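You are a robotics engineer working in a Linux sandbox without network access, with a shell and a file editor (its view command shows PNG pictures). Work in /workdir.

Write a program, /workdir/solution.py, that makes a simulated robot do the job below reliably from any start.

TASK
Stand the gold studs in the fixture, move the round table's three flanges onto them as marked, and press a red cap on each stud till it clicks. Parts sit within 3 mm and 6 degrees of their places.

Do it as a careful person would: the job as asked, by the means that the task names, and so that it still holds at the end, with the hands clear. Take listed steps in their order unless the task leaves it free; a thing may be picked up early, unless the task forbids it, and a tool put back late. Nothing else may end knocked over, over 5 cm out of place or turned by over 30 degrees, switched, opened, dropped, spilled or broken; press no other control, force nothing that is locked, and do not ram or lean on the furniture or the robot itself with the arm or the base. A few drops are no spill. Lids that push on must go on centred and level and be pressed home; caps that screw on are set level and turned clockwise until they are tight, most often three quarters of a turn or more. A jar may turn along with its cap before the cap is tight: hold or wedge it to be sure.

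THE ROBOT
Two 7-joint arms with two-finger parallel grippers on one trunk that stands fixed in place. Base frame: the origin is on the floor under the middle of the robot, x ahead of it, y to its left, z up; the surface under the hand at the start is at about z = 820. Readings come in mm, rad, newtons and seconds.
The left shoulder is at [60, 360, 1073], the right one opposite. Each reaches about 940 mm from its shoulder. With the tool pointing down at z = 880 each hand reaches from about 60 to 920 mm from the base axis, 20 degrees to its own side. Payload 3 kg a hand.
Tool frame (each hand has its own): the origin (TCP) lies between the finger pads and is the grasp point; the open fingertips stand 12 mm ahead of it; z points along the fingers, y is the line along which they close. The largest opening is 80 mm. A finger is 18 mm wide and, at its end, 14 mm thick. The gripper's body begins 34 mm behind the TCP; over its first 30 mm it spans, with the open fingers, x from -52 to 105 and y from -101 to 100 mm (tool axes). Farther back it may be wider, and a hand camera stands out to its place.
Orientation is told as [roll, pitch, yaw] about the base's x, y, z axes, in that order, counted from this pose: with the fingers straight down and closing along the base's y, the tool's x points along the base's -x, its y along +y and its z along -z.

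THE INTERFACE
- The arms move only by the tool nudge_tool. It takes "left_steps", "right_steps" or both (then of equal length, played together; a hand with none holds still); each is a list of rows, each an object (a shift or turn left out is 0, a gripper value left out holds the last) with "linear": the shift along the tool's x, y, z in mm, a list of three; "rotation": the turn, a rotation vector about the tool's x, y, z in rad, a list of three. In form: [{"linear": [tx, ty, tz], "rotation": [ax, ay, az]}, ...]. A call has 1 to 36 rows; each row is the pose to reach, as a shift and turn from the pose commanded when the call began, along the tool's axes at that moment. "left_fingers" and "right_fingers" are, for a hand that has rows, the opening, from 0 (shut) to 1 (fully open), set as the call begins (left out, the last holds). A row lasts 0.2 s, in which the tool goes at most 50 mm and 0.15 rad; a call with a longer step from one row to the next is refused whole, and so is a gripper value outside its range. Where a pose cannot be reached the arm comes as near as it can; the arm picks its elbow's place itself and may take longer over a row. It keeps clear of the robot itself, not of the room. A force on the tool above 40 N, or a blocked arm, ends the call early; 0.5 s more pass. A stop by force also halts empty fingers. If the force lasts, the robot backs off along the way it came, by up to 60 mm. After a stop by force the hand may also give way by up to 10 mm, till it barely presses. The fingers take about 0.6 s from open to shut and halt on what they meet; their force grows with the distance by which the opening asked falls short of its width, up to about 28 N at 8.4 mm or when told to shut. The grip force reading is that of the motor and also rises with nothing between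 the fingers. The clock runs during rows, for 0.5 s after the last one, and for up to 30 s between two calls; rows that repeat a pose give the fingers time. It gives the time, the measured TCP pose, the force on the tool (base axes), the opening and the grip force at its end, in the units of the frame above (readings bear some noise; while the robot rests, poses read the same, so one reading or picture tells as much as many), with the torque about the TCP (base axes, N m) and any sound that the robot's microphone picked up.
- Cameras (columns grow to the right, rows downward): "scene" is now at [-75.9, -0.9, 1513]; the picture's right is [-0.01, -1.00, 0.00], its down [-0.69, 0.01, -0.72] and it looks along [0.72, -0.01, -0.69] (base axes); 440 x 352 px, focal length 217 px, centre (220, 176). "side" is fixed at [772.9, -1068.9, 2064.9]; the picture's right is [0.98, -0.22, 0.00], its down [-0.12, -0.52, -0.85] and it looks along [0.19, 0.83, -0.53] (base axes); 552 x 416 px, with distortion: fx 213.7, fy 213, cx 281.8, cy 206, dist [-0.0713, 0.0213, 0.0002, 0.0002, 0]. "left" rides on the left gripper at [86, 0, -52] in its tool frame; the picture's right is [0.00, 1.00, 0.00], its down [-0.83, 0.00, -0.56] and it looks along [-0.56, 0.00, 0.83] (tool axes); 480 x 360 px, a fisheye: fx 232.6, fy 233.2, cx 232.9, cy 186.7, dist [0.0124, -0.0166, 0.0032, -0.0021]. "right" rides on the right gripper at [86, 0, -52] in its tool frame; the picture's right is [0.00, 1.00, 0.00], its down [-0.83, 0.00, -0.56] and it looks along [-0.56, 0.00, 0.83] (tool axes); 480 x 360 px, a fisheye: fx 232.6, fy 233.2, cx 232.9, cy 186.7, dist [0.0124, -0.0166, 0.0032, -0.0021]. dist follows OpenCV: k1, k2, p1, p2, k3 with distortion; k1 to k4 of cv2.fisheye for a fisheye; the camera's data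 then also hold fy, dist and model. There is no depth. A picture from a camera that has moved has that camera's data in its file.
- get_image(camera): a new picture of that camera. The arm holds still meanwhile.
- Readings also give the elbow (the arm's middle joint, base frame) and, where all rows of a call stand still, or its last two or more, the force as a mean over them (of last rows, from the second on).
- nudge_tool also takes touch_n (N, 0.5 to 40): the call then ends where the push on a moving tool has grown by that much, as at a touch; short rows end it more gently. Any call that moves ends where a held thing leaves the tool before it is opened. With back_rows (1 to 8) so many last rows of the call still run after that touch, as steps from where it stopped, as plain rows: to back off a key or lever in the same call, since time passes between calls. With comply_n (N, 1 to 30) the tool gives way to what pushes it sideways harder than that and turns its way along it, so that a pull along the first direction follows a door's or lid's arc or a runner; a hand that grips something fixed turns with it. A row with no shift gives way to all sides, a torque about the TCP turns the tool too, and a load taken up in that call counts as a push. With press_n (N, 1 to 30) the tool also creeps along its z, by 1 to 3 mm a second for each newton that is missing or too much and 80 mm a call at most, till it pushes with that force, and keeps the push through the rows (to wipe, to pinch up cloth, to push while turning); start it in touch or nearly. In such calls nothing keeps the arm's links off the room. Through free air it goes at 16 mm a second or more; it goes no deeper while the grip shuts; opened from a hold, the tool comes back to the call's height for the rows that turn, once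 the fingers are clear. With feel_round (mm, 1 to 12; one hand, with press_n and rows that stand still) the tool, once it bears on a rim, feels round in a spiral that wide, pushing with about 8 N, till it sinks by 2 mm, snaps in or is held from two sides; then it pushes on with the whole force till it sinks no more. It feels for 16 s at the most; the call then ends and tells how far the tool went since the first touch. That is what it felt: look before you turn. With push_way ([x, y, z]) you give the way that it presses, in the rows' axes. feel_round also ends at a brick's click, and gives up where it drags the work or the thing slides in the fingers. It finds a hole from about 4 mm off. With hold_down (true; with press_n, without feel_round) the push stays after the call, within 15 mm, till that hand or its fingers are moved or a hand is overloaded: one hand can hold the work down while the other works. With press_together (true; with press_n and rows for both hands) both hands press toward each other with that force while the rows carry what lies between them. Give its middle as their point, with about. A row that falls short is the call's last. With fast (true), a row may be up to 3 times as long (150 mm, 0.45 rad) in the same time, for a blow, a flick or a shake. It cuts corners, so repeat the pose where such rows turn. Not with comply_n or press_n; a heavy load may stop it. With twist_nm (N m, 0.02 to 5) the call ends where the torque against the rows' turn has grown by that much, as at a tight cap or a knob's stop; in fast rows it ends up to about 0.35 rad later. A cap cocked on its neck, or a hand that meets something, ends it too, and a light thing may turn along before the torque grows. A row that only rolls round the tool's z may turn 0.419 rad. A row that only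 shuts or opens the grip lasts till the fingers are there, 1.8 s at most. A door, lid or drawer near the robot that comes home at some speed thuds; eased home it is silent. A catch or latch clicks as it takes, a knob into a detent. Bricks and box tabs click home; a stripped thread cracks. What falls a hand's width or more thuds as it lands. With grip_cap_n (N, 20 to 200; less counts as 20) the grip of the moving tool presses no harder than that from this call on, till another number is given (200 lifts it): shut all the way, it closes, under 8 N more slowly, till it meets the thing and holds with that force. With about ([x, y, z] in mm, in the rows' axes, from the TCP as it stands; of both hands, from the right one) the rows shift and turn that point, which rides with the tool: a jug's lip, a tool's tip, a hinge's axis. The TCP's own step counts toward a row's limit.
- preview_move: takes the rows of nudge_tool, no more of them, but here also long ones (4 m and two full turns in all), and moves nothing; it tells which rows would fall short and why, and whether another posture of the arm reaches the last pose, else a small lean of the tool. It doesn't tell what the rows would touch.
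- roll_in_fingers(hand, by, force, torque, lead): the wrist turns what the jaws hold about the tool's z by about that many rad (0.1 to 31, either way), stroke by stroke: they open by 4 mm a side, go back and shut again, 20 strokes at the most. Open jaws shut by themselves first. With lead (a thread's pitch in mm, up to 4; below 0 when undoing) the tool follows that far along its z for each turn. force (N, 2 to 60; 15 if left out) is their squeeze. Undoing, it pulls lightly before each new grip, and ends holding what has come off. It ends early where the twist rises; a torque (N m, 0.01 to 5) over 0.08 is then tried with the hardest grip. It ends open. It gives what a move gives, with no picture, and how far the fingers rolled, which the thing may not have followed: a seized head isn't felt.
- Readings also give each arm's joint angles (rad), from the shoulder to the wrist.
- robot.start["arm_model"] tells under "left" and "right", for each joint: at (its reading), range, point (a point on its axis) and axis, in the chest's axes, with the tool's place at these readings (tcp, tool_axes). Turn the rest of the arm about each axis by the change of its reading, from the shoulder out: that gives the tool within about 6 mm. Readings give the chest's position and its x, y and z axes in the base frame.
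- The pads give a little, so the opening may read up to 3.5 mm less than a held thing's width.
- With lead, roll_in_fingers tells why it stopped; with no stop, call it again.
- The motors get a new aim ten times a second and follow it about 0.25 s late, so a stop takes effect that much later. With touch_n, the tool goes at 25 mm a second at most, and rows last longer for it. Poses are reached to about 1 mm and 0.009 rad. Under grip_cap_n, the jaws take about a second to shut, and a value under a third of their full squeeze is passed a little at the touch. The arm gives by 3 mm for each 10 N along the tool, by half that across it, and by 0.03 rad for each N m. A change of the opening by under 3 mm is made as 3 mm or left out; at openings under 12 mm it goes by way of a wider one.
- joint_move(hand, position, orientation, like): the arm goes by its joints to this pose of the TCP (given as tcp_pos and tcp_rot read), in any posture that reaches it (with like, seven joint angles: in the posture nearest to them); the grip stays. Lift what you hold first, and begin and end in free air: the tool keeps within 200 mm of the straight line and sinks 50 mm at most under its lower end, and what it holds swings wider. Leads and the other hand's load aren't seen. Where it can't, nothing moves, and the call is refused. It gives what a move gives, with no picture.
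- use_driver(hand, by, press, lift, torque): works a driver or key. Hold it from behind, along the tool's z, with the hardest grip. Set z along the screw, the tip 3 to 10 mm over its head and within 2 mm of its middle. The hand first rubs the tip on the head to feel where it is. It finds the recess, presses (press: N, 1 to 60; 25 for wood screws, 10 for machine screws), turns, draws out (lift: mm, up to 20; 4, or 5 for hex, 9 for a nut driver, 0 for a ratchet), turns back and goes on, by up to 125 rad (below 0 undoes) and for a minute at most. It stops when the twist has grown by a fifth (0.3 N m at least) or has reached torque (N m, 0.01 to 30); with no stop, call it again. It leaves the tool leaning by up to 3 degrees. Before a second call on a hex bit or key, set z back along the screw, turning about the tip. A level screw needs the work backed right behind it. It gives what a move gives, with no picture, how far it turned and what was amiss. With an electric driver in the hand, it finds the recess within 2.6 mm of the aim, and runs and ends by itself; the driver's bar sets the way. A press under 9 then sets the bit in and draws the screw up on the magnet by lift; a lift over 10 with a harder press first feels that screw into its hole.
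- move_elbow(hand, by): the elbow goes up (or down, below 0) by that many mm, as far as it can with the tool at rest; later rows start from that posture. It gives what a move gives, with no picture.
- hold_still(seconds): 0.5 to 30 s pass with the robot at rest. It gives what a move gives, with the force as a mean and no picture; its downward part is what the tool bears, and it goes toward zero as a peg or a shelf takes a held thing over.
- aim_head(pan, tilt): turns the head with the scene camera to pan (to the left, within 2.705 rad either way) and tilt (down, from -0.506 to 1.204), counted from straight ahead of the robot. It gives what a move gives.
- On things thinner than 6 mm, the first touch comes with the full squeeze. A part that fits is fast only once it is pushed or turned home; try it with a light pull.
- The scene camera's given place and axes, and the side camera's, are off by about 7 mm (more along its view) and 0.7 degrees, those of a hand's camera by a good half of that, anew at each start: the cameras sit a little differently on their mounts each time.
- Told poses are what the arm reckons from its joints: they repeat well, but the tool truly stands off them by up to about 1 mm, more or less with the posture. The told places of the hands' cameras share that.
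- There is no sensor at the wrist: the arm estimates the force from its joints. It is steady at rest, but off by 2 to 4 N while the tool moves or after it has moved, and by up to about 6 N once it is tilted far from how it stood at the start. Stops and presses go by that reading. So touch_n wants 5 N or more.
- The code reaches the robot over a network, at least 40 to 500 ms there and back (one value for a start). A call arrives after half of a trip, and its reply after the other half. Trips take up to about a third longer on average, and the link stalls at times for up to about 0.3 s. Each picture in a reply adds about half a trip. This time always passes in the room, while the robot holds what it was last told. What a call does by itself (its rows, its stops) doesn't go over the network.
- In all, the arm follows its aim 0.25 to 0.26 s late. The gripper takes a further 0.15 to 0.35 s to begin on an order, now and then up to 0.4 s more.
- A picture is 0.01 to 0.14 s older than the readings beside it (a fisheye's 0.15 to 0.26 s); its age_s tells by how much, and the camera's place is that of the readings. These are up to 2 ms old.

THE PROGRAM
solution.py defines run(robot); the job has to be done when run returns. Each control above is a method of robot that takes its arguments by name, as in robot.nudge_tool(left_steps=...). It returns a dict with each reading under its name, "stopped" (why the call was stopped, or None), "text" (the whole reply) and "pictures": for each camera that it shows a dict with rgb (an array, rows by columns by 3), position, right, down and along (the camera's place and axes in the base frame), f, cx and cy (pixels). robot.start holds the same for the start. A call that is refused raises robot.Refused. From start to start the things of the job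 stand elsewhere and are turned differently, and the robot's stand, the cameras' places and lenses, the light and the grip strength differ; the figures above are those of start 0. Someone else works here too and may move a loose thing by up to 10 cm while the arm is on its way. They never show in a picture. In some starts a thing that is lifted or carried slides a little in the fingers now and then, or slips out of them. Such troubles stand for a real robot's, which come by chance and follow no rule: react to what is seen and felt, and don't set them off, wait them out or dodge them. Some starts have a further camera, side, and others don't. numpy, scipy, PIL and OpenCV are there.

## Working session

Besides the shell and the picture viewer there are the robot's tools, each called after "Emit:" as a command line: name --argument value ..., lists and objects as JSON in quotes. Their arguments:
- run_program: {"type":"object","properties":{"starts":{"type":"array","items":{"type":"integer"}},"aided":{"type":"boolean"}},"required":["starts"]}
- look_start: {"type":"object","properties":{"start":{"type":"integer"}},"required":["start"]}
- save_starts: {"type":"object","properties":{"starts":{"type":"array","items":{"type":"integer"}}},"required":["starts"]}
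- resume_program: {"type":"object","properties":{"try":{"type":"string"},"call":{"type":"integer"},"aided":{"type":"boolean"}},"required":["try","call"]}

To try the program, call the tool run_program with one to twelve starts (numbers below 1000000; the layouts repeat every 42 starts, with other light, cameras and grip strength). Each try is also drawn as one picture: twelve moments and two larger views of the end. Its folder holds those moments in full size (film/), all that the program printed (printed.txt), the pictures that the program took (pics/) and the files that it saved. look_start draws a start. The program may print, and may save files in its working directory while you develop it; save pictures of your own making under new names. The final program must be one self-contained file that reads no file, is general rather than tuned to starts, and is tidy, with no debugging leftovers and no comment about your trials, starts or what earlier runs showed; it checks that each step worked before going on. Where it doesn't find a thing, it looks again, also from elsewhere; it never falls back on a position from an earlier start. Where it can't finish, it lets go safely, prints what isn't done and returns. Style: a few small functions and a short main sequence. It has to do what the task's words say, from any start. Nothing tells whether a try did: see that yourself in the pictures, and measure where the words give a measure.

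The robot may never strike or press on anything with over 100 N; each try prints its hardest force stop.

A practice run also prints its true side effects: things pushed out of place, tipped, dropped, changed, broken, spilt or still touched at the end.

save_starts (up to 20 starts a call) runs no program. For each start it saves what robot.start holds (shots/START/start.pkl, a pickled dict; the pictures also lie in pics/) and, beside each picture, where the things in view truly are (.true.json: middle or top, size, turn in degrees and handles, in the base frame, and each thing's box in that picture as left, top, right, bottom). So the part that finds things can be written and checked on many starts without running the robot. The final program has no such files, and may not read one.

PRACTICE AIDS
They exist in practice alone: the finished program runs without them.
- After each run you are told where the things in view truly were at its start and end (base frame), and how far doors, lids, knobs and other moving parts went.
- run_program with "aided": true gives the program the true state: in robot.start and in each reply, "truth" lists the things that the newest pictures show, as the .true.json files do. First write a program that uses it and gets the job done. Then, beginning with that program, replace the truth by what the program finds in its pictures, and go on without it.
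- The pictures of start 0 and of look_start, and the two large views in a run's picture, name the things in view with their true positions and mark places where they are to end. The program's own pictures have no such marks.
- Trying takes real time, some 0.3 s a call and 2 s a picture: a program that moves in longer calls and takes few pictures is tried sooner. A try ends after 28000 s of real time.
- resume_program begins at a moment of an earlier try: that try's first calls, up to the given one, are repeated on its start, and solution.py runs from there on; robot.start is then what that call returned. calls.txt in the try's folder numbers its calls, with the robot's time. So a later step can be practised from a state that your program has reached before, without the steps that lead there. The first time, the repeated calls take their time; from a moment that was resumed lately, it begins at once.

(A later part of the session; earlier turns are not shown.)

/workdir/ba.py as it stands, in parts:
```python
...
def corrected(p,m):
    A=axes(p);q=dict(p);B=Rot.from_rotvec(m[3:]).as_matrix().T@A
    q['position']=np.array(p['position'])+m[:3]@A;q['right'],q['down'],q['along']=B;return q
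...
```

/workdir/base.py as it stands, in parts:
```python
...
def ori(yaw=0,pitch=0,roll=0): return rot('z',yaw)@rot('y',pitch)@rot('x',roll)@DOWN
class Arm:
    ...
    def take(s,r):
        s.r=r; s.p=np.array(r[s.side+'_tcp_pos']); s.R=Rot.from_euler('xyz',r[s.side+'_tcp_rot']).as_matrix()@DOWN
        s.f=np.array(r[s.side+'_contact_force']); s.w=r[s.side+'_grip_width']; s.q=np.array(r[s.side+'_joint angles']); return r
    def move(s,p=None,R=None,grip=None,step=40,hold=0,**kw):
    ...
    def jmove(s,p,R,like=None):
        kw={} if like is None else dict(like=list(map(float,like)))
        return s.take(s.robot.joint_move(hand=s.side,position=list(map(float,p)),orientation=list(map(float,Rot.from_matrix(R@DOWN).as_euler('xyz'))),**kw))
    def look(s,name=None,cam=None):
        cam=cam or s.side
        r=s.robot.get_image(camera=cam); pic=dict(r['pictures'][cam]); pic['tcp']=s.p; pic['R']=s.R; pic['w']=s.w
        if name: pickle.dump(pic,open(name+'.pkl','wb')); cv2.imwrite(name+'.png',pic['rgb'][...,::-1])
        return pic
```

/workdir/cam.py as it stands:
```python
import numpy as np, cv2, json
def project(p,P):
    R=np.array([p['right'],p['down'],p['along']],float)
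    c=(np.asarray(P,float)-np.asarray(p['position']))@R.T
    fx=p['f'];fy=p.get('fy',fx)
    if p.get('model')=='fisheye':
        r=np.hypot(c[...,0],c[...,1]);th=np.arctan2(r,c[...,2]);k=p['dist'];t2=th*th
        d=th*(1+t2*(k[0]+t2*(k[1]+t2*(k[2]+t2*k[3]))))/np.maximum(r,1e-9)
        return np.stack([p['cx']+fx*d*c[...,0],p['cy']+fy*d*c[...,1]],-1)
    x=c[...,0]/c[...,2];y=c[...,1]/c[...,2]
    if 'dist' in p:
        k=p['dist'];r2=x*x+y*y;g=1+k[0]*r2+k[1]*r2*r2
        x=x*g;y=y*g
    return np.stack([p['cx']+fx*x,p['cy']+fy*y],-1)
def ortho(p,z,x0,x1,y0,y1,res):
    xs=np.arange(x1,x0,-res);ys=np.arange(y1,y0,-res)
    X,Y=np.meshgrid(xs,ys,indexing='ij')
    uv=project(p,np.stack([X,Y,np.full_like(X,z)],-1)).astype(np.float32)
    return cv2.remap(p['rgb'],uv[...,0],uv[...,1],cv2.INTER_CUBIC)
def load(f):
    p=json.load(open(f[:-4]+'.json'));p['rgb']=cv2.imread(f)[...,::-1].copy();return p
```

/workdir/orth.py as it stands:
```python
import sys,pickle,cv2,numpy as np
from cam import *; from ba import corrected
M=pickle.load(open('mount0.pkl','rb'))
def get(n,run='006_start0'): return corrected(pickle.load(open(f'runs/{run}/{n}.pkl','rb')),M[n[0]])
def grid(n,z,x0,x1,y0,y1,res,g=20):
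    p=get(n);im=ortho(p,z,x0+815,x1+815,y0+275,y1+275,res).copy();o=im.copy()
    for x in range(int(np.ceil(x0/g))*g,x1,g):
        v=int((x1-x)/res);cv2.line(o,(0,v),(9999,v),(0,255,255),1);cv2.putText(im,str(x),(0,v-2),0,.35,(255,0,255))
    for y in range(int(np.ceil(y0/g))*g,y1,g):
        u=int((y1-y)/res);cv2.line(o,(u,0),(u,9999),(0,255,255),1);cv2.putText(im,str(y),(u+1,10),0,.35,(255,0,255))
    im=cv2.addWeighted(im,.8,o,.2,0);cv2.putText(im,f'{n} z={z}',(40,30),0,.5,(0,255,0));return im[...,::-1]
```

View /workdir/v/a.png

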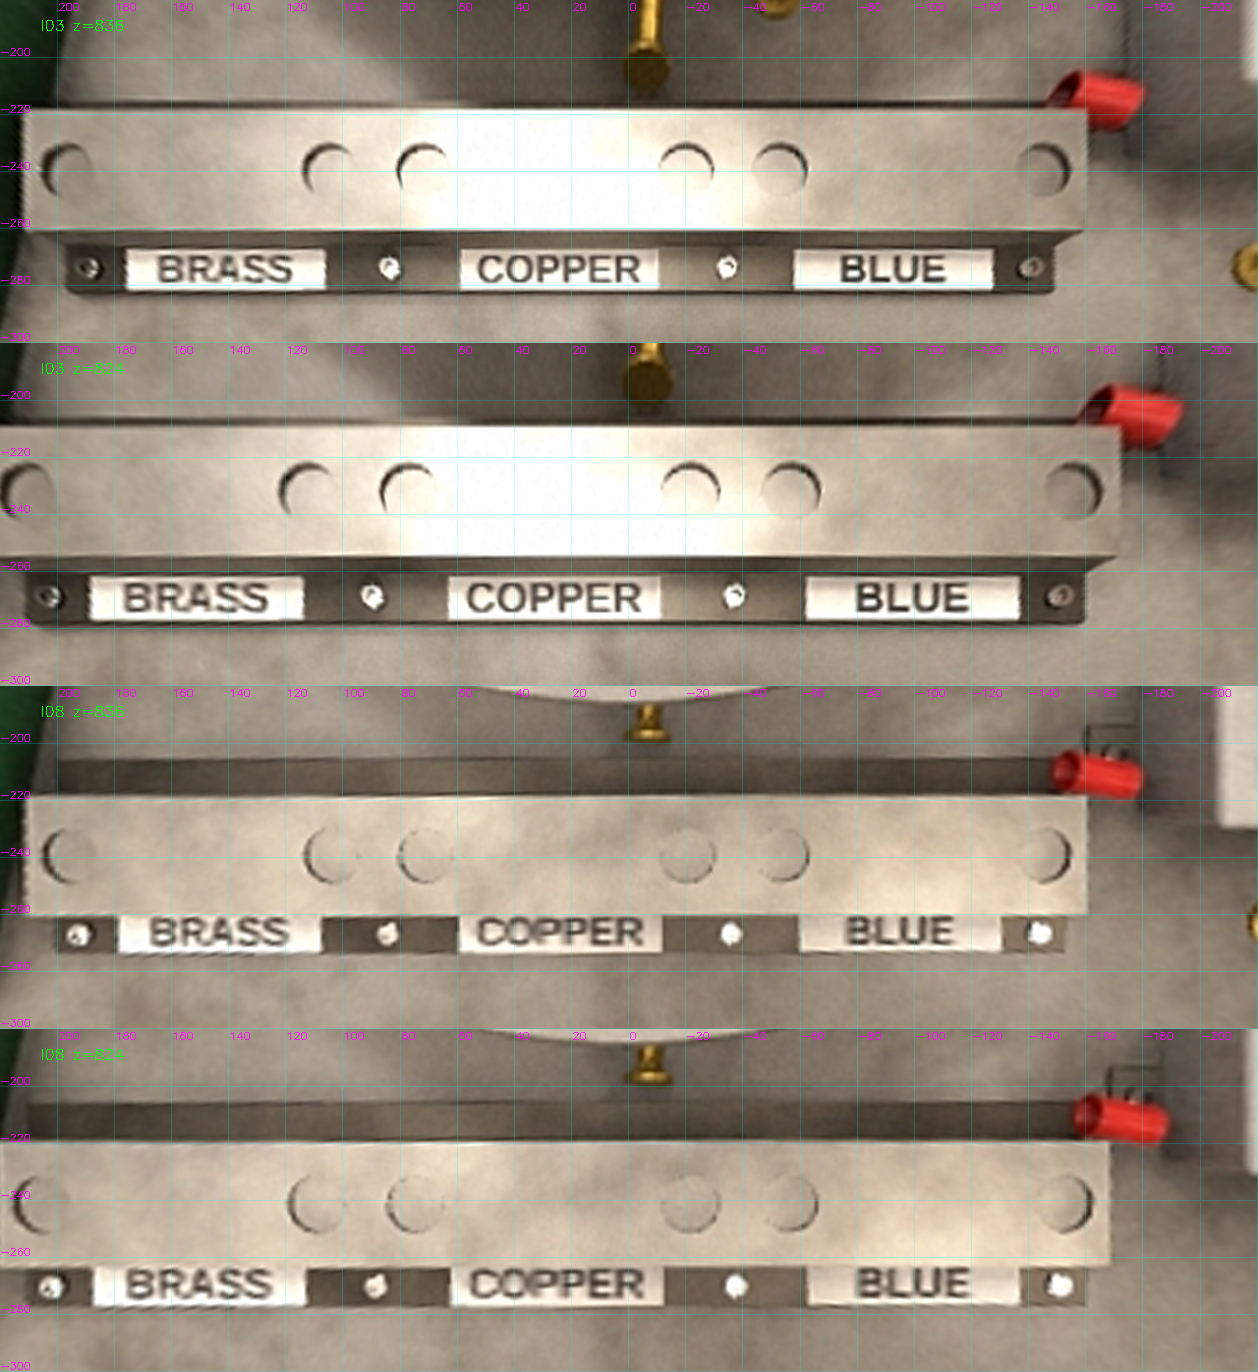

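```bash
cd /workdir; python3 - <<'EOF'
from orth import *
a=[grid(n,z,-260,0,-360,-20,.55) for n,z in (('l15',860),('l16',860),('l15',823),('l16',823),('l15',888),('l11',888))]
cv2.imwrite('v/a.png',np.vstack([np.hstack(a[i:i+2]) for i in (0,2,4)]))
EOF
```

```text
(no output)
```

View /workdir/v/a.png

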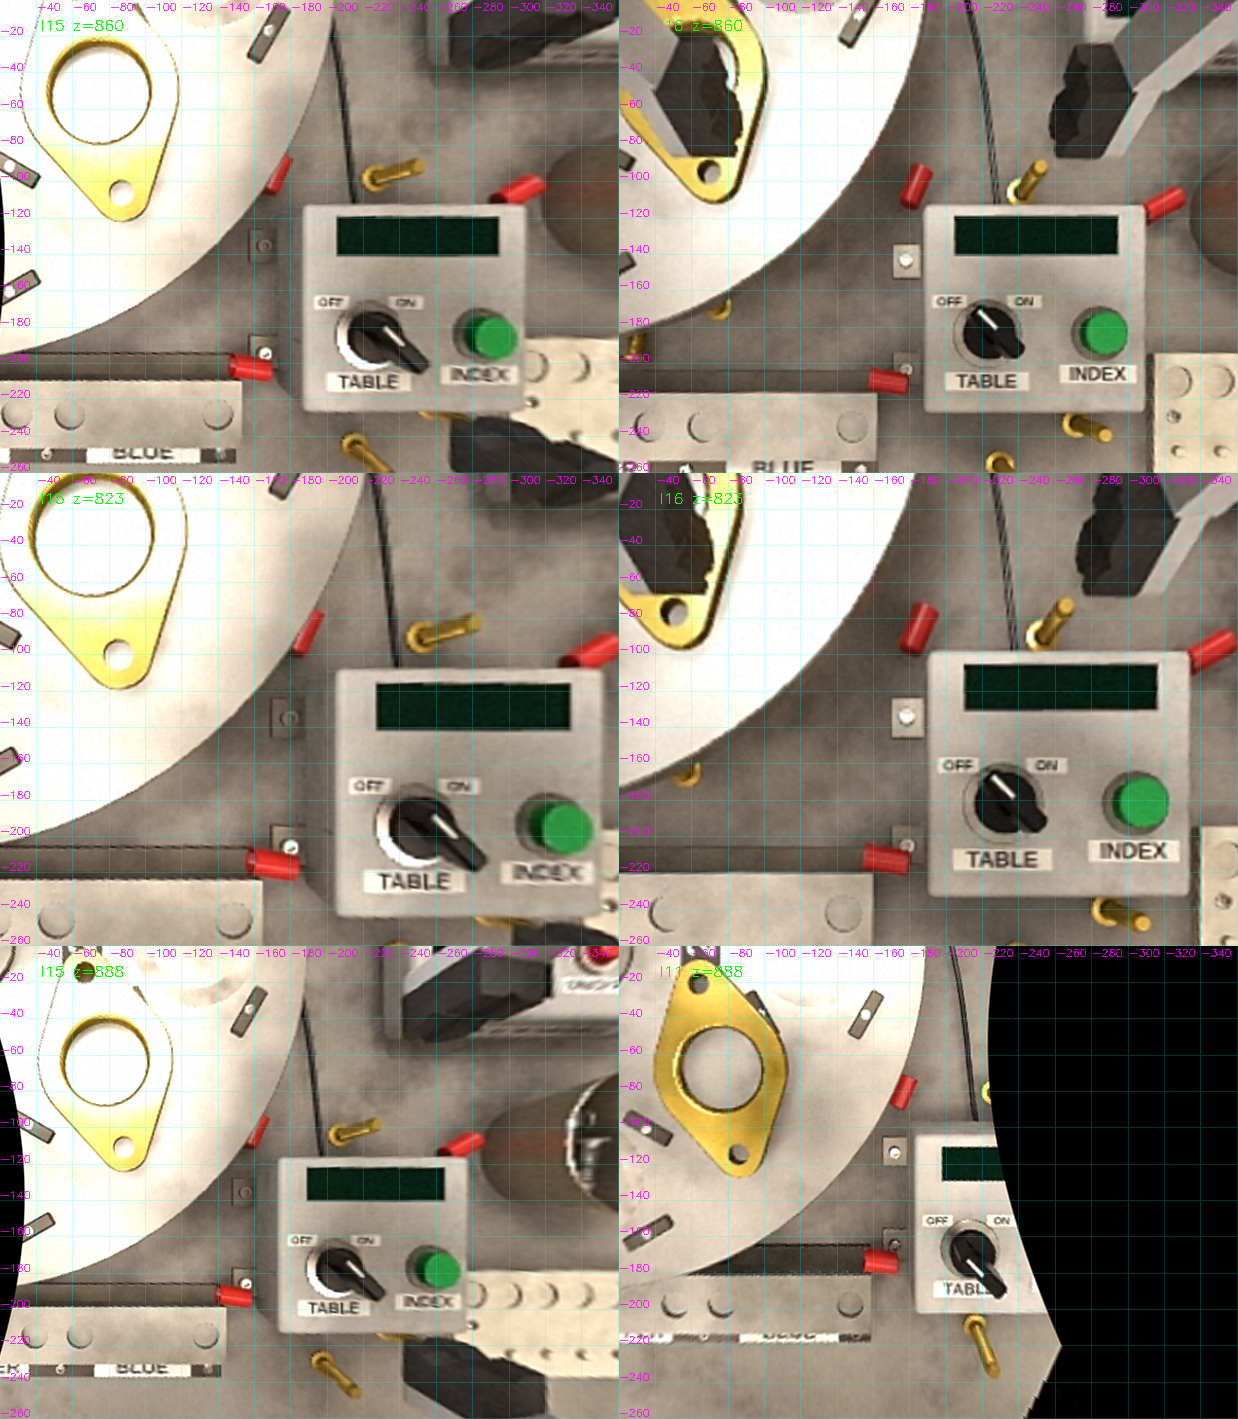

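```bash
cd /workdir; cat > wire.py <<'EOF'
from orth import *
def circ(c,r,z,n=200): a=np.linspace(0,2*np.pi,n);return np.c_[c[0]+r*np.cos(a),c[1]+r*np.sin(a),np.full(n,z)]
def rect(x0,x1,y0,y1,z):
    c=np.array([[x0,y0],[x1,y0],[x1,y1],[x0,y1],[x0,y0]],float);p=np.vstack([np.linspace(c[i],c[i+1],40) for i in range(4)]);return np.c_[p,np.full(len(p),z)]
def draw(p,curves,crop=None,s=3,off=(815,275,0),gamma=1):
    x0,y0,x1,y1=crop or (0,0,480,360)
    rgb=(255*(p['rgb']/255.)**gamma).astype(np.uint8)
    im=cv2.resize(rgb[y0:y1,x0:x1,::-1],None,fx=s,fy=s,interpolation=cv2.INTER_CUBIC)
    for c in curves:
        uv=(project(p,c+np.array(off))+.5-[x0,y0])*s-.5
        for u,v in uv:
            if abs(u)<1e4 and abs(v)<1e4: cv2.circle(im,(int(round(u)),int(round(v))),1,(0,255,0),-1)
    return im
EOF
python3 - <<'EOF'
from wire import *
cs=[circ((0,0),190,888),circ((0,0),190,876),rect(-85,85,-85,85,820),rect(-85,85,-85,85,830)]
a=[draw(get('l04'),cs,(90,270,390,360),4,gamma=.6),draw(get('l05'),cs,(150,270,450,360),4,gamma=.6)]
p=corrected(pickle.load(open('runs/005_start0/a4.pkl','rb')),M['l']);a.append(draw(p,cs,(130,150,430,250),4,gamma=.6))
p=corrected(pickle.load(open('runs/005_start0/a3.pkl','rb')),M['l']);a.append(draw(p,cs,(0,250,300,360),4,gamma=.6))
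cv2.imwrite('v/a.png',np.vstack(a))
EOF
```

```text
(no output)
```

View /workdir/v/a.png

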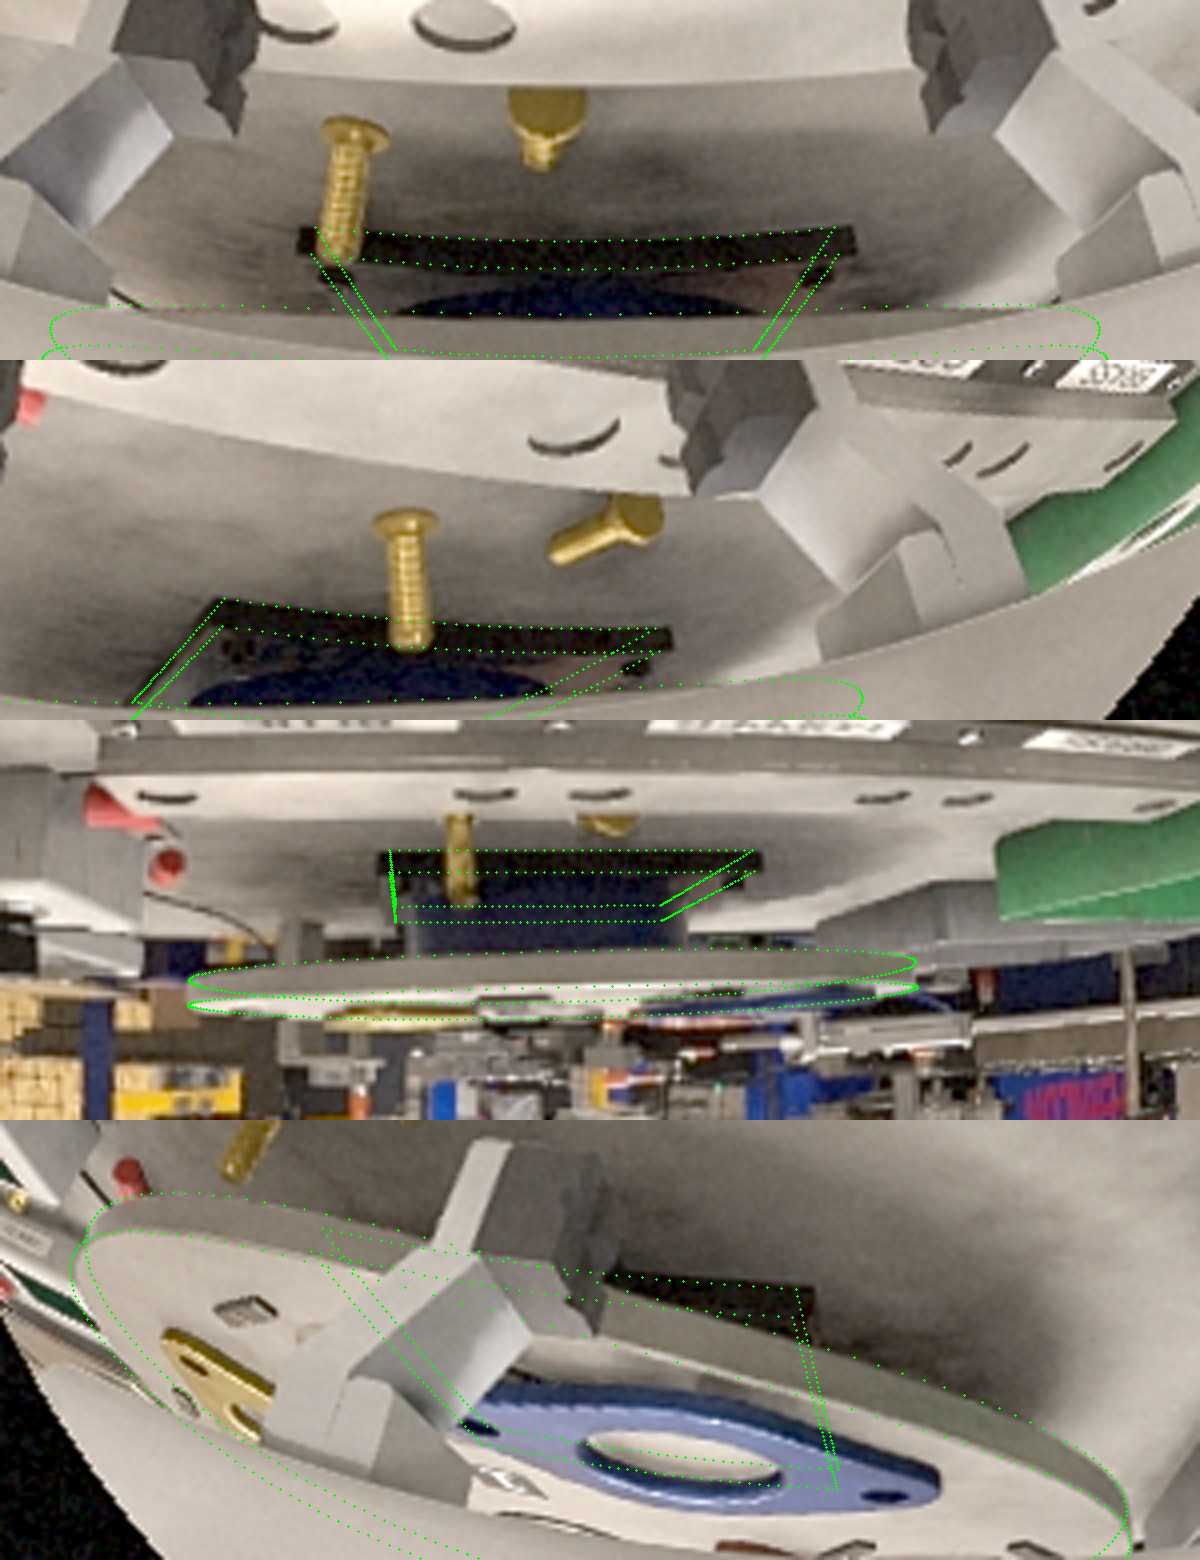

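```bash
cd /workdir
python3 - <<'EOF'
from orth import *
a=[grid('l10',896,-130,-5,-130,-30,.2,10),grid('r05',828,-290,-40,-620,-320,.4),]
b=[grid('r03',870,-165,-40,-455,-355,.2,10),grid('r02',820,-230,20,-520,-220,.4)]
cv2.imwrite('v/a.png',np.vstack([np.hstack(a),np.hstack(b)]))
EOF
```

```text
(no output)
```

View /workdir/v/a.png

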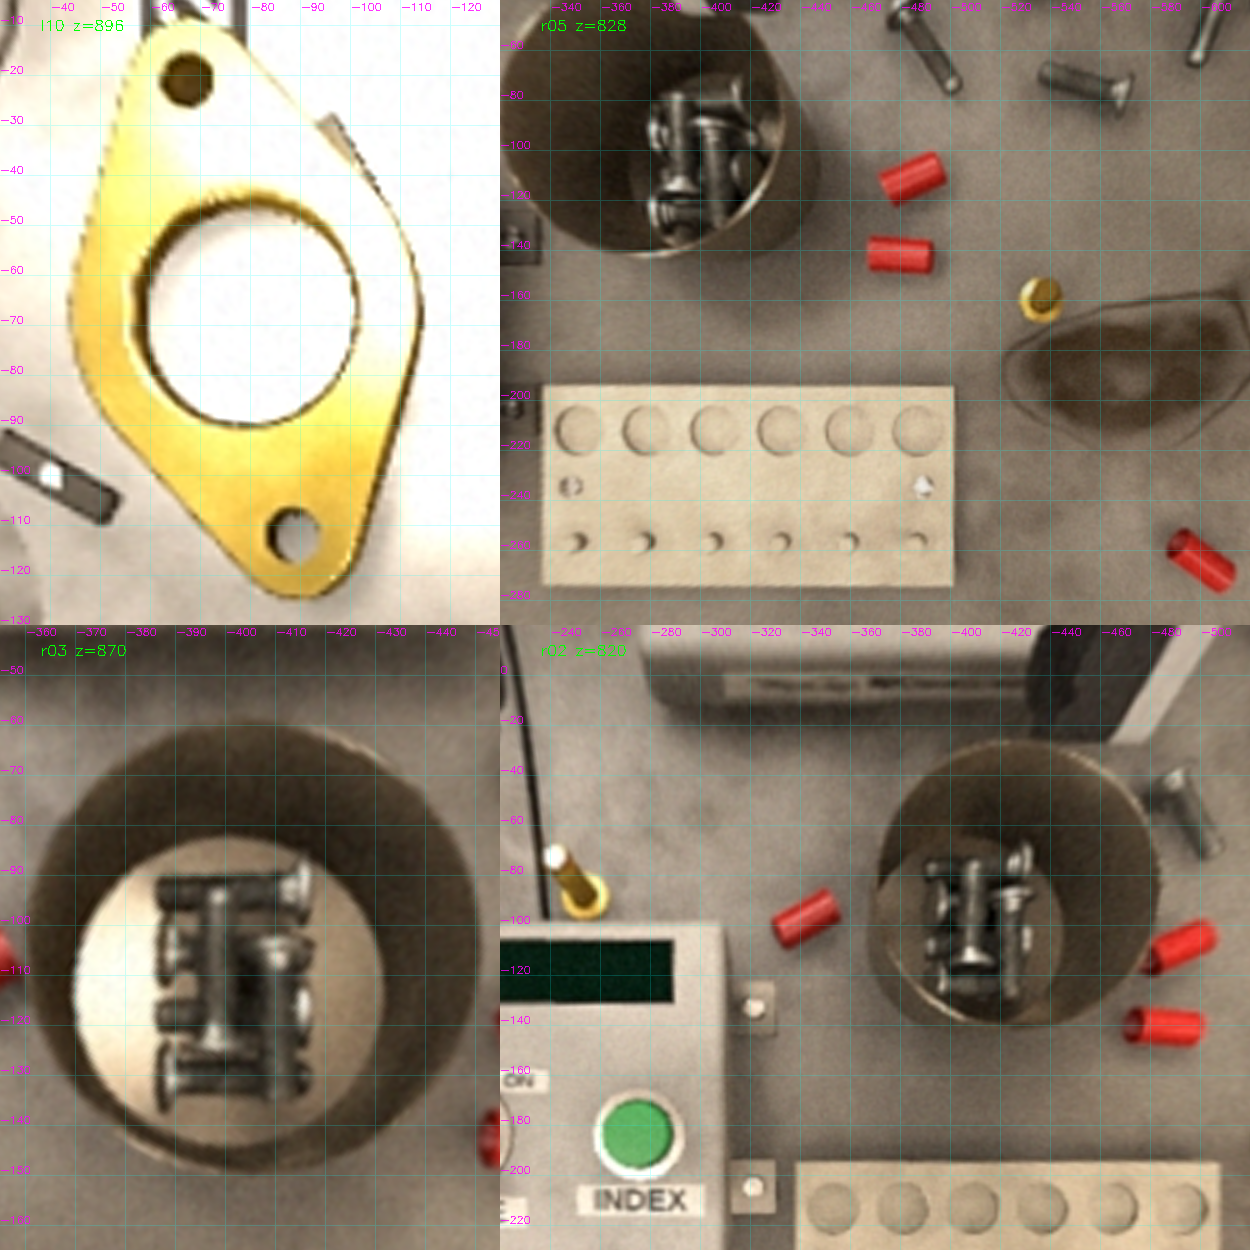

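```bash
cd /workdir
cat base.py > solution.py; cat >> solution.py <<'EOF'
def tr(r,name):
    return [(t['centre'],t['yaw'],t['tilt'],t['foot_top_z']) for t in r['truth'] if t['name']==name]
def run(robot):
    L=Arm(robot,'left'); Rr=Arm(robot,'right')
    def weigh(tag):
        r=L.take(robot.hold_still(seconds=1)); print(tag,L.p,L.f,r['left_torque'],L.w,r['left_finger_force'])
    def see(tag):
        r=robot.get_image(camera='right'); print(tag,tr(r,'blue flange')); Rr.look(tag+'r'); L.look(tag+'l')
    Rr.move([420,-50,880],ori(90,0))
    L.move([684,345,950],ori(73-180)); weigh('empty')
    L.move([684,345,902],hold=1); L.move(grip=0,hold=4); weigh('grip')
    L.move([684,345,950]); weigh('lifted'); see('a')
    L.move([480,200,950],ori(-180)); weigh('moved')
    L.move([480,200,840]); r=L.move([480,200,820],touch_n=6,step=5); print(r['stopped']); weigh('down')
    L.move(grip=80,hold=4); L.move([480,200,900]); see('b')
    for k,(back,tilt) in enumerate([(48,25),(42,25)]):
        R=ori(-180,tilt)
        p=np.array([480-back,200,820+12*np.cos(np.radians(tilt))+9*np.sin(np.radians(tilt))+.5])
        L.move(p+[0,0,40],R,grip=70); L.move(p,R,hold=2); weigh('before'); print(L.q); L.move(grip=0,hold=6); weigh('lobe'); see('c%d'%k)
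        L.move(p+[0,0,50],step=15,hold=2); weigh('lobe lifted'); see('d%d'%k)
        robot.hold_still(seconds=10); weigh('later'); see('e%d'%k)
        L.move(p+[0,0,2],step=15); L.move(grip=70,hold=4);  L.move(p+[0,0,50]); see('f%d'%k)
EOF
```

```text
(no output)
```

Emit:
run_program --starts '[0]' --aided true

```text
start 0: the program ran to its end; ended at 91 s after 69 calls; force stops 0; side effects: none; picture: runs/007_start0/film.png
truly, at the start (base frame, mm): gold stud middle [634.0, 267.0, 827.0], turned 91.0 degrees; gold stud middle [651.0, 218.0, 838.0], turned -99.0 degrees; gold stud middle [547.0, 35.0, 838.0], turned -56.0 degrees; gold stud middle [574.0, -15.0, 838.0], turned 151.0 degrees; gold stud middle [655.0, -261.0, 838.0], turned -24.0 degrees; gold stud middle [725.0, 21.0, 838.0], turned 55.0 degrees; brass flange middle [748.0, 196.0, 893.0], turned 13.0 degrees; copper flange middle [832.0, 358.0, 894.0], turned 16.0 degrees; blue flange middle [684.0, 345.0, 894.0], turned 73.0 degrees; red thread cap middle [672.0, -205.0, 827.0], turned 176.0 degrees; red thread cap middle [603.0, 107.0, 831.0], turned -93.0 degrees; red thread cap middle [713.0, -65.0, 827.0], turned 29.0 degrees; red thread cap middle [703.0, -210.0, 827.0], turned -155.0 degrees; red thread cap middle [726.0, 90.0, 827.0], turned 67.0 degrees; red thread cap middle [550.0, -325.0, 827.0], turned 144.0 degrees; round table index button middle [631.0, -9.0, 865.0], slid to -0.0 (shut 0.0, open 4.0)
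truly, at the end (base frame, mm): gold stud middle [634.0, 267.0, 827.0], turned 91.0 degrees; gold stud middle [651.0, 218.0, 838.0], turned -99.0 degrees; gold stud middle [547.0, 35.0, 838.0], turned -56.0 degrees; gold stud middle [574.0, -15.0, 838.0], turned 151.0 degrees; gold stud middle [725.0, 21.0, 838.0], turned 55.0 degrees; brass flange middle [748.0, 196.0, 893.0], turned 13.0 degrees; copper flange middle [832.0, 358.0, 893.0], turned 16.0 degrees; blue flange middle [495.0, 196.0, 825.0], turned 3.0 degrees; red thread cap middle [603.0, 107.0, 831.0], turned -93.0 degrees; red thread cap middle [713.0, -65.0, 827.0], turned 29.0 degrees; round table index button middle [631.0, -9.0, 865.0], slid to -0.0 (shut 0.0, open 4.0); round table power switch middle [631.0, 52.0, 872.0], turned to 0.0 degrees (shut 0.0, open 90.0); steel cup middle [710.0, -130.0, 845.0], turned -90.0 degrees; small round table middle [815.0, 275.0, 882.0], turned to 0.0 degrees (shut 0.0, open 360.0)
truly, parts that move: round table index button slides from 0 (shut) to 4 (open) mm: -0 at the start, -0 to -0 on the way, -0 at the end; small round table turns from 0 (shut) to 360 (open) degrees: 0 at the start, 0 to 0 on the way, 0 at the end; round table power switch turns from 0 (shut) to 90 (open) degrees: 0 at the start, 0 to 0 on the way, 0 at the end
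empty [683.4 345.3 950. ] [-0.5  0.3 -0.5] [0.02, 0.06, -0.02] 80.0 0.2
grip [684.4 344.8 902.3] [-0.2 -0.4 -1.7] [0.11, 0.01, -0.11] 70.6 28.0
lifted [683.6 345.  949.3] [-1.1  0.2 -3.5] [0.14, 0.01, -0.11] 70.6 27.5
a [([684.0, 345.0, 941.0], 73.0, 3, [935.0, 947.0])]
moved [480.7 200.8 950.9] [-0.8 -0.5 -2.1] [0.19, -0.01, -0.09] 70.6 27.9
stopped in row 4 (left hand): the force on the tool changed by as much as was asked; the commanded pose now lies on the row's line, as far along as the tool got
down [480.2 200.2 833.5] [-0.9 -1.5 -2.6] [0.18, -0.09, 0.02] 70.6 28.5
b [([481.0, 200.0, 825.0], 0.0, 2, [820.0, 830.0])]
before [432.7 200.  835.2] [-0.4  0.9 -2.9] [-0.02, -0.07, -0.06] 70.0 0.1
[-0.131  0.159  0.389  2.634 -1.951  0.175 -0.976]
lobe [432.6 199.3 841. ] [-2.  -0.5 16.9] [0.03, 0.05, -0.11] 0.0 20.3
c0 [([487.0, 199.0, 825.0], -1.0, 2, [820.0, 830.0])]
lobe lifted [431.5 200.7 879.5] [ 0.7 -0.6 -0.7] [0.19, 0.02, -0.06] 0.0 21.1
d0 [([487.0, 199.0, 825.0], -1.0, 2, [820.0, 830.0])]
later [431.5 200.7 879.5] [ 0.8 -0.4 -1. ] [0.17, 0.02, -0.07] 0.0 21.0
e0 [([487.0, 199.0, 825.0], -1.0, 2, [820.0, 830.0])]
f0 [([487.0, 200.0, 825.0], -2.0, 2, [820.0, 830.0])]
before [438.  199.3 835.3] [-1.2  1.3 -1.9] [-0.08, -0.1, -0.03] 69.8 0.1
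[-0.112  0.168  0.367  2.62  -1.937  0.173 -1.   ]
lobe [436.1 199.  840.2] [-4.8 -0.5 13.8] [0.09, -0.01, 0.02] 0.0 21.8
c1 [([495.0, 197.0, 825.0], 2.0, 2, [820.0, 831.0])]
lobe lifted [439.6 200.5 880.5] [-2.  -0.7 -2.1] [0.1, -0.18, -0.07] 0.0 21.9
d1 [([495.0, 197.0, 825.0], 2.0, 2, [820.0, 831.0])]
later [439.6 200.5 880.5] [-1.9 -0.8 -2.2] [0.11, -0.18, -0.07] 0.0 21.7
e1 [([495.0, 197.0, 825.0], 2.0, 2, [820.0, 831.0])]
f1 [([495.0, 196.0, 825.0], 3.0, 2, [820.0, 831.0])]
```

```bash
cd /workdir; cat base.py > solution.py; cat >> solution.py <<'EOF'
def tr(r,name):
    return [(t['centre'],t['yaw'],t['tilt'],t['foot_top_z']) for t in r['truth'] if t['name']==name]
def run(robot):
    L=Arm(robot,'left'); Rr=Arm(robot,'right')
    def weigh(tag,A=L):
        r=A.take(robot.hold_still(seconds=1)); print(tag,A.p,A.f,r[A.side+'_torque'],A.w,r[A.side+'_finger_force'])
    def see(tag,name='blue flange'):
        r=robot.get_image(camera='left'); print(tag,tr(r,name)); Rr.look(tag+'r'); L.look(tag+'l')
    Rr.move([420,20,880],ori(90,0))
    L.move([684,345,950],ori(73-180))
    L.move([684,345,902],hold=1); L.move(grip=0,hold=4)
    L.move([684,345,950])
    L.move([450,200,950],ori(-180))
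    L.move([450,200,840]); r=L.move([450,200,820],touch_n=6,step=5); weigh('down')
    L.move(grip=80,hold=4); L.move([450,200,900]); see('b')
    R=ori(-180,0); p=np.array([450-50,200,832.5])
    L.move(p+[0,0,40],R,grip=70); L.move(p,R,hold=2); weigh('before'); L.move(grip=0,hold=6); weigh('lobe'); see('c')
    L.move(p+[0,0,50],step=15,hold=2); weigh('lobe lifted'); see('d')
    robot.hold_still(seconds=10); weigh('later'); see('e')
    L.move(p+[0,0,2],step=15); L.move(grip=70,hold=4);  L.move(p+[0,0,50]); see('f')
    L.move([500,400,1100],ori())
    # studded flange
    c=np.array([635,-665,0]);a=np.radians(-98);u=np.array([np.cos(a),np.sin(a),0])
    p=c-46*u+[0,0,846]
    R=ori(82,28)
    Rr.move([420,-200,1000],ori(0,0)); Rr.move(p+[0,0,100],R,grip=50); Rr.look('g'); Rr.move(p,R,hold=2); Rr.move(grip=0,hold=6); weigh('bsf',Rr); Rr.look('h')
    Rr.move(p+[0,0,60],step=15,hold=2); weigh('bsf up',Rr); Rr.look('i'); print(tr(robot.get_image(camera='right'),'bare studded flange'))
    robot.hold_still(seconds=20); weigh('bsf up',Rr); Rr.look('j'); print(tr(robot.get_image(camera='right'),'bare studded flange'))
    Rr.move(p,step=15,hold=2); Rr.move(grip=50,hold=4); Rr.move(p+[0,0,60])
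EOF
```

```text
(no output)
```

Emit:
run_program --starts '[0]' --aided true

```text
start 0: the program ran to its end; ended at 100 s after 57 calls; force stops 0; side effects: none; picture: runs/008_start0/film.png
truly, at the start (base frame, mm): gold stud middle [634.0, 267.0, 827.0], turned 91.0 degrees; gold stud middle [651.0, 218.0, 838.0], turned -99.0 degrees; gold stud middle [547.0, 35.0, 838.0], turned -56.0 degrees; gold stud middle [574.0, -15.0, 838.0], turned 151.0 degrees; gold stud middle [655.0, -261.0, 838.0], turned -24.0 degrees; gold stud middle [725.0, 21.0, 838.0], turned 55.0 degrees; brass flange middle [748.0, 196.0, 893.0], turned 13.0 degrees; copper flange middle [832.0, 358.0, 894.0], turned 16.0 degrees; blue flange middle [684.0, 345.0, 894.0], turned 73.0 degrees; red thread cap middle [672.0, -205.0, 827.0], turned 176.0 degrees; red thread cap middle [603.0, 107.0, 831.0], turned -93.0 degrees; red thread cap middle [713.0, -65.0, 827.0], turned 29.0 degrees; red thread cap middle [703.0, -210.0, 827.0], turned -155.0 degrees; red thread cap middle [726.0, 90.0, 827.0], turned 67.0 degrees; red thread cap middle [550.0, -325.0, 827.0], turned 144.0 degrees; round table index button middle [631.0, -9.0, 865.0], slid to -0.0 (shut 0.0, open 4.0)
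truly, at the end (base frame, mm): brass flange middle [748.0, 196.0, 893.0], turned 13.0 degrees; copper flange middle [832.0, 358.0, 894.0], turned 16.0 degrees; blue flange middle [469.0, 197.0, 823.0], turned -2.0 degrees; bare studded flange middle [635.0, -664.0, 837.0], turned -98.0 degrees; brass nut middle [722.0, -596.0, 830.0], turned -87.0 degrees; studded test flange middle [720.0, -550.0, 837.0], turned -87.0 degrees; brass nut middle [717.0, -504.0, 830.0], turned -87.0 degrees; first press button middle [781.0, -700.0, 900.0], slid to -0.0 (shut 0.0, open 4.0); rubber stamp middle [690.0, -820.0, 859.0], turned -90.0 degrees; reset button middle [789.0, -777.0, 905.0], slid to -0.0 (shut 0.0, open 4.0); index card middle [600.0, -815.0, 820.0], turned -88.0 degrees; hole gauge middle [740.0, -410.0, 835.0], turned -90.0 degrees; mode switch middle [872.0, -715.0, 961.0], turned to -0.0 degrees (shut 0.0, open 90.0); jog button middle [789.0, -835.0, 905.0], slid to -0.0 (shut 0.0, open 4.0); arbor press ram middle [878.0, -530.0, 991.0], slid to 0.0 (shut 0.0, open 42.0); air valve middle [872.0, -790.0, 961.0], turned to 90.0 degrees (shut 0.0, open 90.0)
truly, parts that move: round table index button slides from 0 (shut) to 4 (open) mm: -0 at the start, -0 to -0 on the way, -0 at the end; small round table turns from 0 (shut) to 360 (open) degrees: 0 at the start, 0 to 0 on the way, -0 at the end; round table power switch turns from 0 (shut) to 90 (open) degrees: 0 at the start, 0 to 0 on the way, 0 at the end; first press button slides from 0 (shut) to 4 (open) mm: -0 at the start, -0 to -0 on the way, -0 at the end; reset button slides from 0 (shut) to 4 (open) mm: -0 at the start, -0 to -0 on the way, -0 at the end; mode switch turns from 0 (shut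) to 90 (open) degrees: -0 at the start, -0 to -0 on the way, -0 at the end; arbor press ram slides from 0 (shut) to 42 (open) mm: 0 at the start, 0 to 0 on the way, 0 at the end; jog button slides from 0 (shut) to 4 (open) mm: -0 at the start, -0 to -0 on the way, -0 at the end
down [450.9 200.1 833. ] [-0.4  0.6 -0.8] [0.03, 0.14, -0.08] 70.6 27.9
b [([451.0, 200.0, 823.0], 0.0, 0, [820.0, 826.0])]
before [399.6 199.9 833.6] [-0.4 -0.2  0. ] [0.07, 0.05, 0.01] 70.0 0.0
lobe [399.6 199.9 833.6] [-0.1 -0.5 -0.3] [0.1, 0.07, -0.01] 0.0 21.1
c [([468.0, 197.0, 823.0], -2.0, 0, [820.0, 826.0])]
lobe lifted [400.  199.4 882.7] [ 0.2  0.1 -1.6] [0.08, 0.1, -0.14] 0.0 21.6
d [([468.0, 197.0, 823.0], -2.0, 0, [820.0, 826.0])]
later [400.  199.4 882.7] [ 0.1  0.1 -1.7] [0.08, 0.09, -0.14] 0.0 21.9
e [([468.0, 197.0, 823.0], -2.0, 0, [820.0, 826.0])]
f [([469.0, 197.0, 823.0], -2.0, 0, [820.0, 826.0])]
bsf [ 641.6 -620.2  846.3] [ 0.5  0.3 -0.3] [-0.09, 0.35, -0.33] 8.8 27.7
bsf up [ 641.1 -619.9  905.6] [ 1.   0.9 -3. ] [-0.09, 0.19, -0.17] 8.8 27.9
[([635.0, -665.0, 896.0], -98.0, 0, [879.0, 913.0])]
bsf up [ 641.1 -619.9  905.6] [ 1.3  0.8 -2.9] [-0.06, 0.23, -0.18] 8.8 28.1
[([635.0, -665.0, 896.0], -98.0, 0, [879.0, 913.0])]
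```

```bash
cd /workdir
cat base.py > solution.py; cat >> solution.py <<'EOF'
def run(robot):
    L=Arm(robot,'left'); Rr=Arm(robot,'right')
    np.set_printoptions(precision=3,suppress=True,linewidth=150)
    Rr.move([500,-400,1100],ori())
    def err(p,R): return L.p-p, Rot.from_matrix(L.R@R.T).as_rotvec()*1000
    for p in ([575,300,900],[575,130,890],[480,200,850]):
        p=np.array(p,float);R=ori()
        L.move(p,R); print('A',*err(p,R))
        for i in range(2):
            L.take(robot.hold_still(seconds=.5)); pic=L.look(); print(' still',*err(p,R),(pic['position']-L.p)@L.R,L.f)
        for i in range(4):
            L.move(p,R,hold=1); print(' again',*err(p,R),L.f)
    t=time.time();r=L.jmove([600,250,1000],ori(-150,40)); print(time.time()-t,r['text'])
    t=time.time();r=L.jmove([600,250,1000],ori(0,0),like=[0,0,0,2,0,1.2,0]); print(time.time()-t,L.q,r['time_s'])
    t=time.time();r=L.jmove([600,250,1000],ori(0,0),like=[0.8,0,-0.8,2,0,1.2,0]); print(time.time()-t,L.q,r['time_s'])
    L.move([600,250,950]);print(L.q)
    t=time.time();r=robot.preview_move(left_steps=[dict(linear=[-400,0,0])]); print(time.time()-t,r)
    t=time.time();r=robot.preview_move(left_steps=[dict(linear=[-100,0,0])]); print(time.time()-t,r)
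    # fingers against the plain bench, several openings, and the other hand's view of them
    L.move([440,100,900],ori())
    for w in (80,40,10,0):
        L.move(grip=w,hold=5); L.look('fw%d'%w); print(w,L.w)
    L.move([420,50,1000],ori(90,0),grip=30)
    Rr.move([420,-200,1000],ori(90,0));Rr.move([420,-130,930],ori(90,-30)); Rr.look('side1'); print(L.p,L.R,L.w)
    L.move([420,50,1000],ori(0,0));Rr.look('side2'); print(L.p,L.R)
    L.move([420,50,1000],ori(-90,0));Rr.look('side3'); print(L.p,L.R)
EOF
```

```text
(no output)
```

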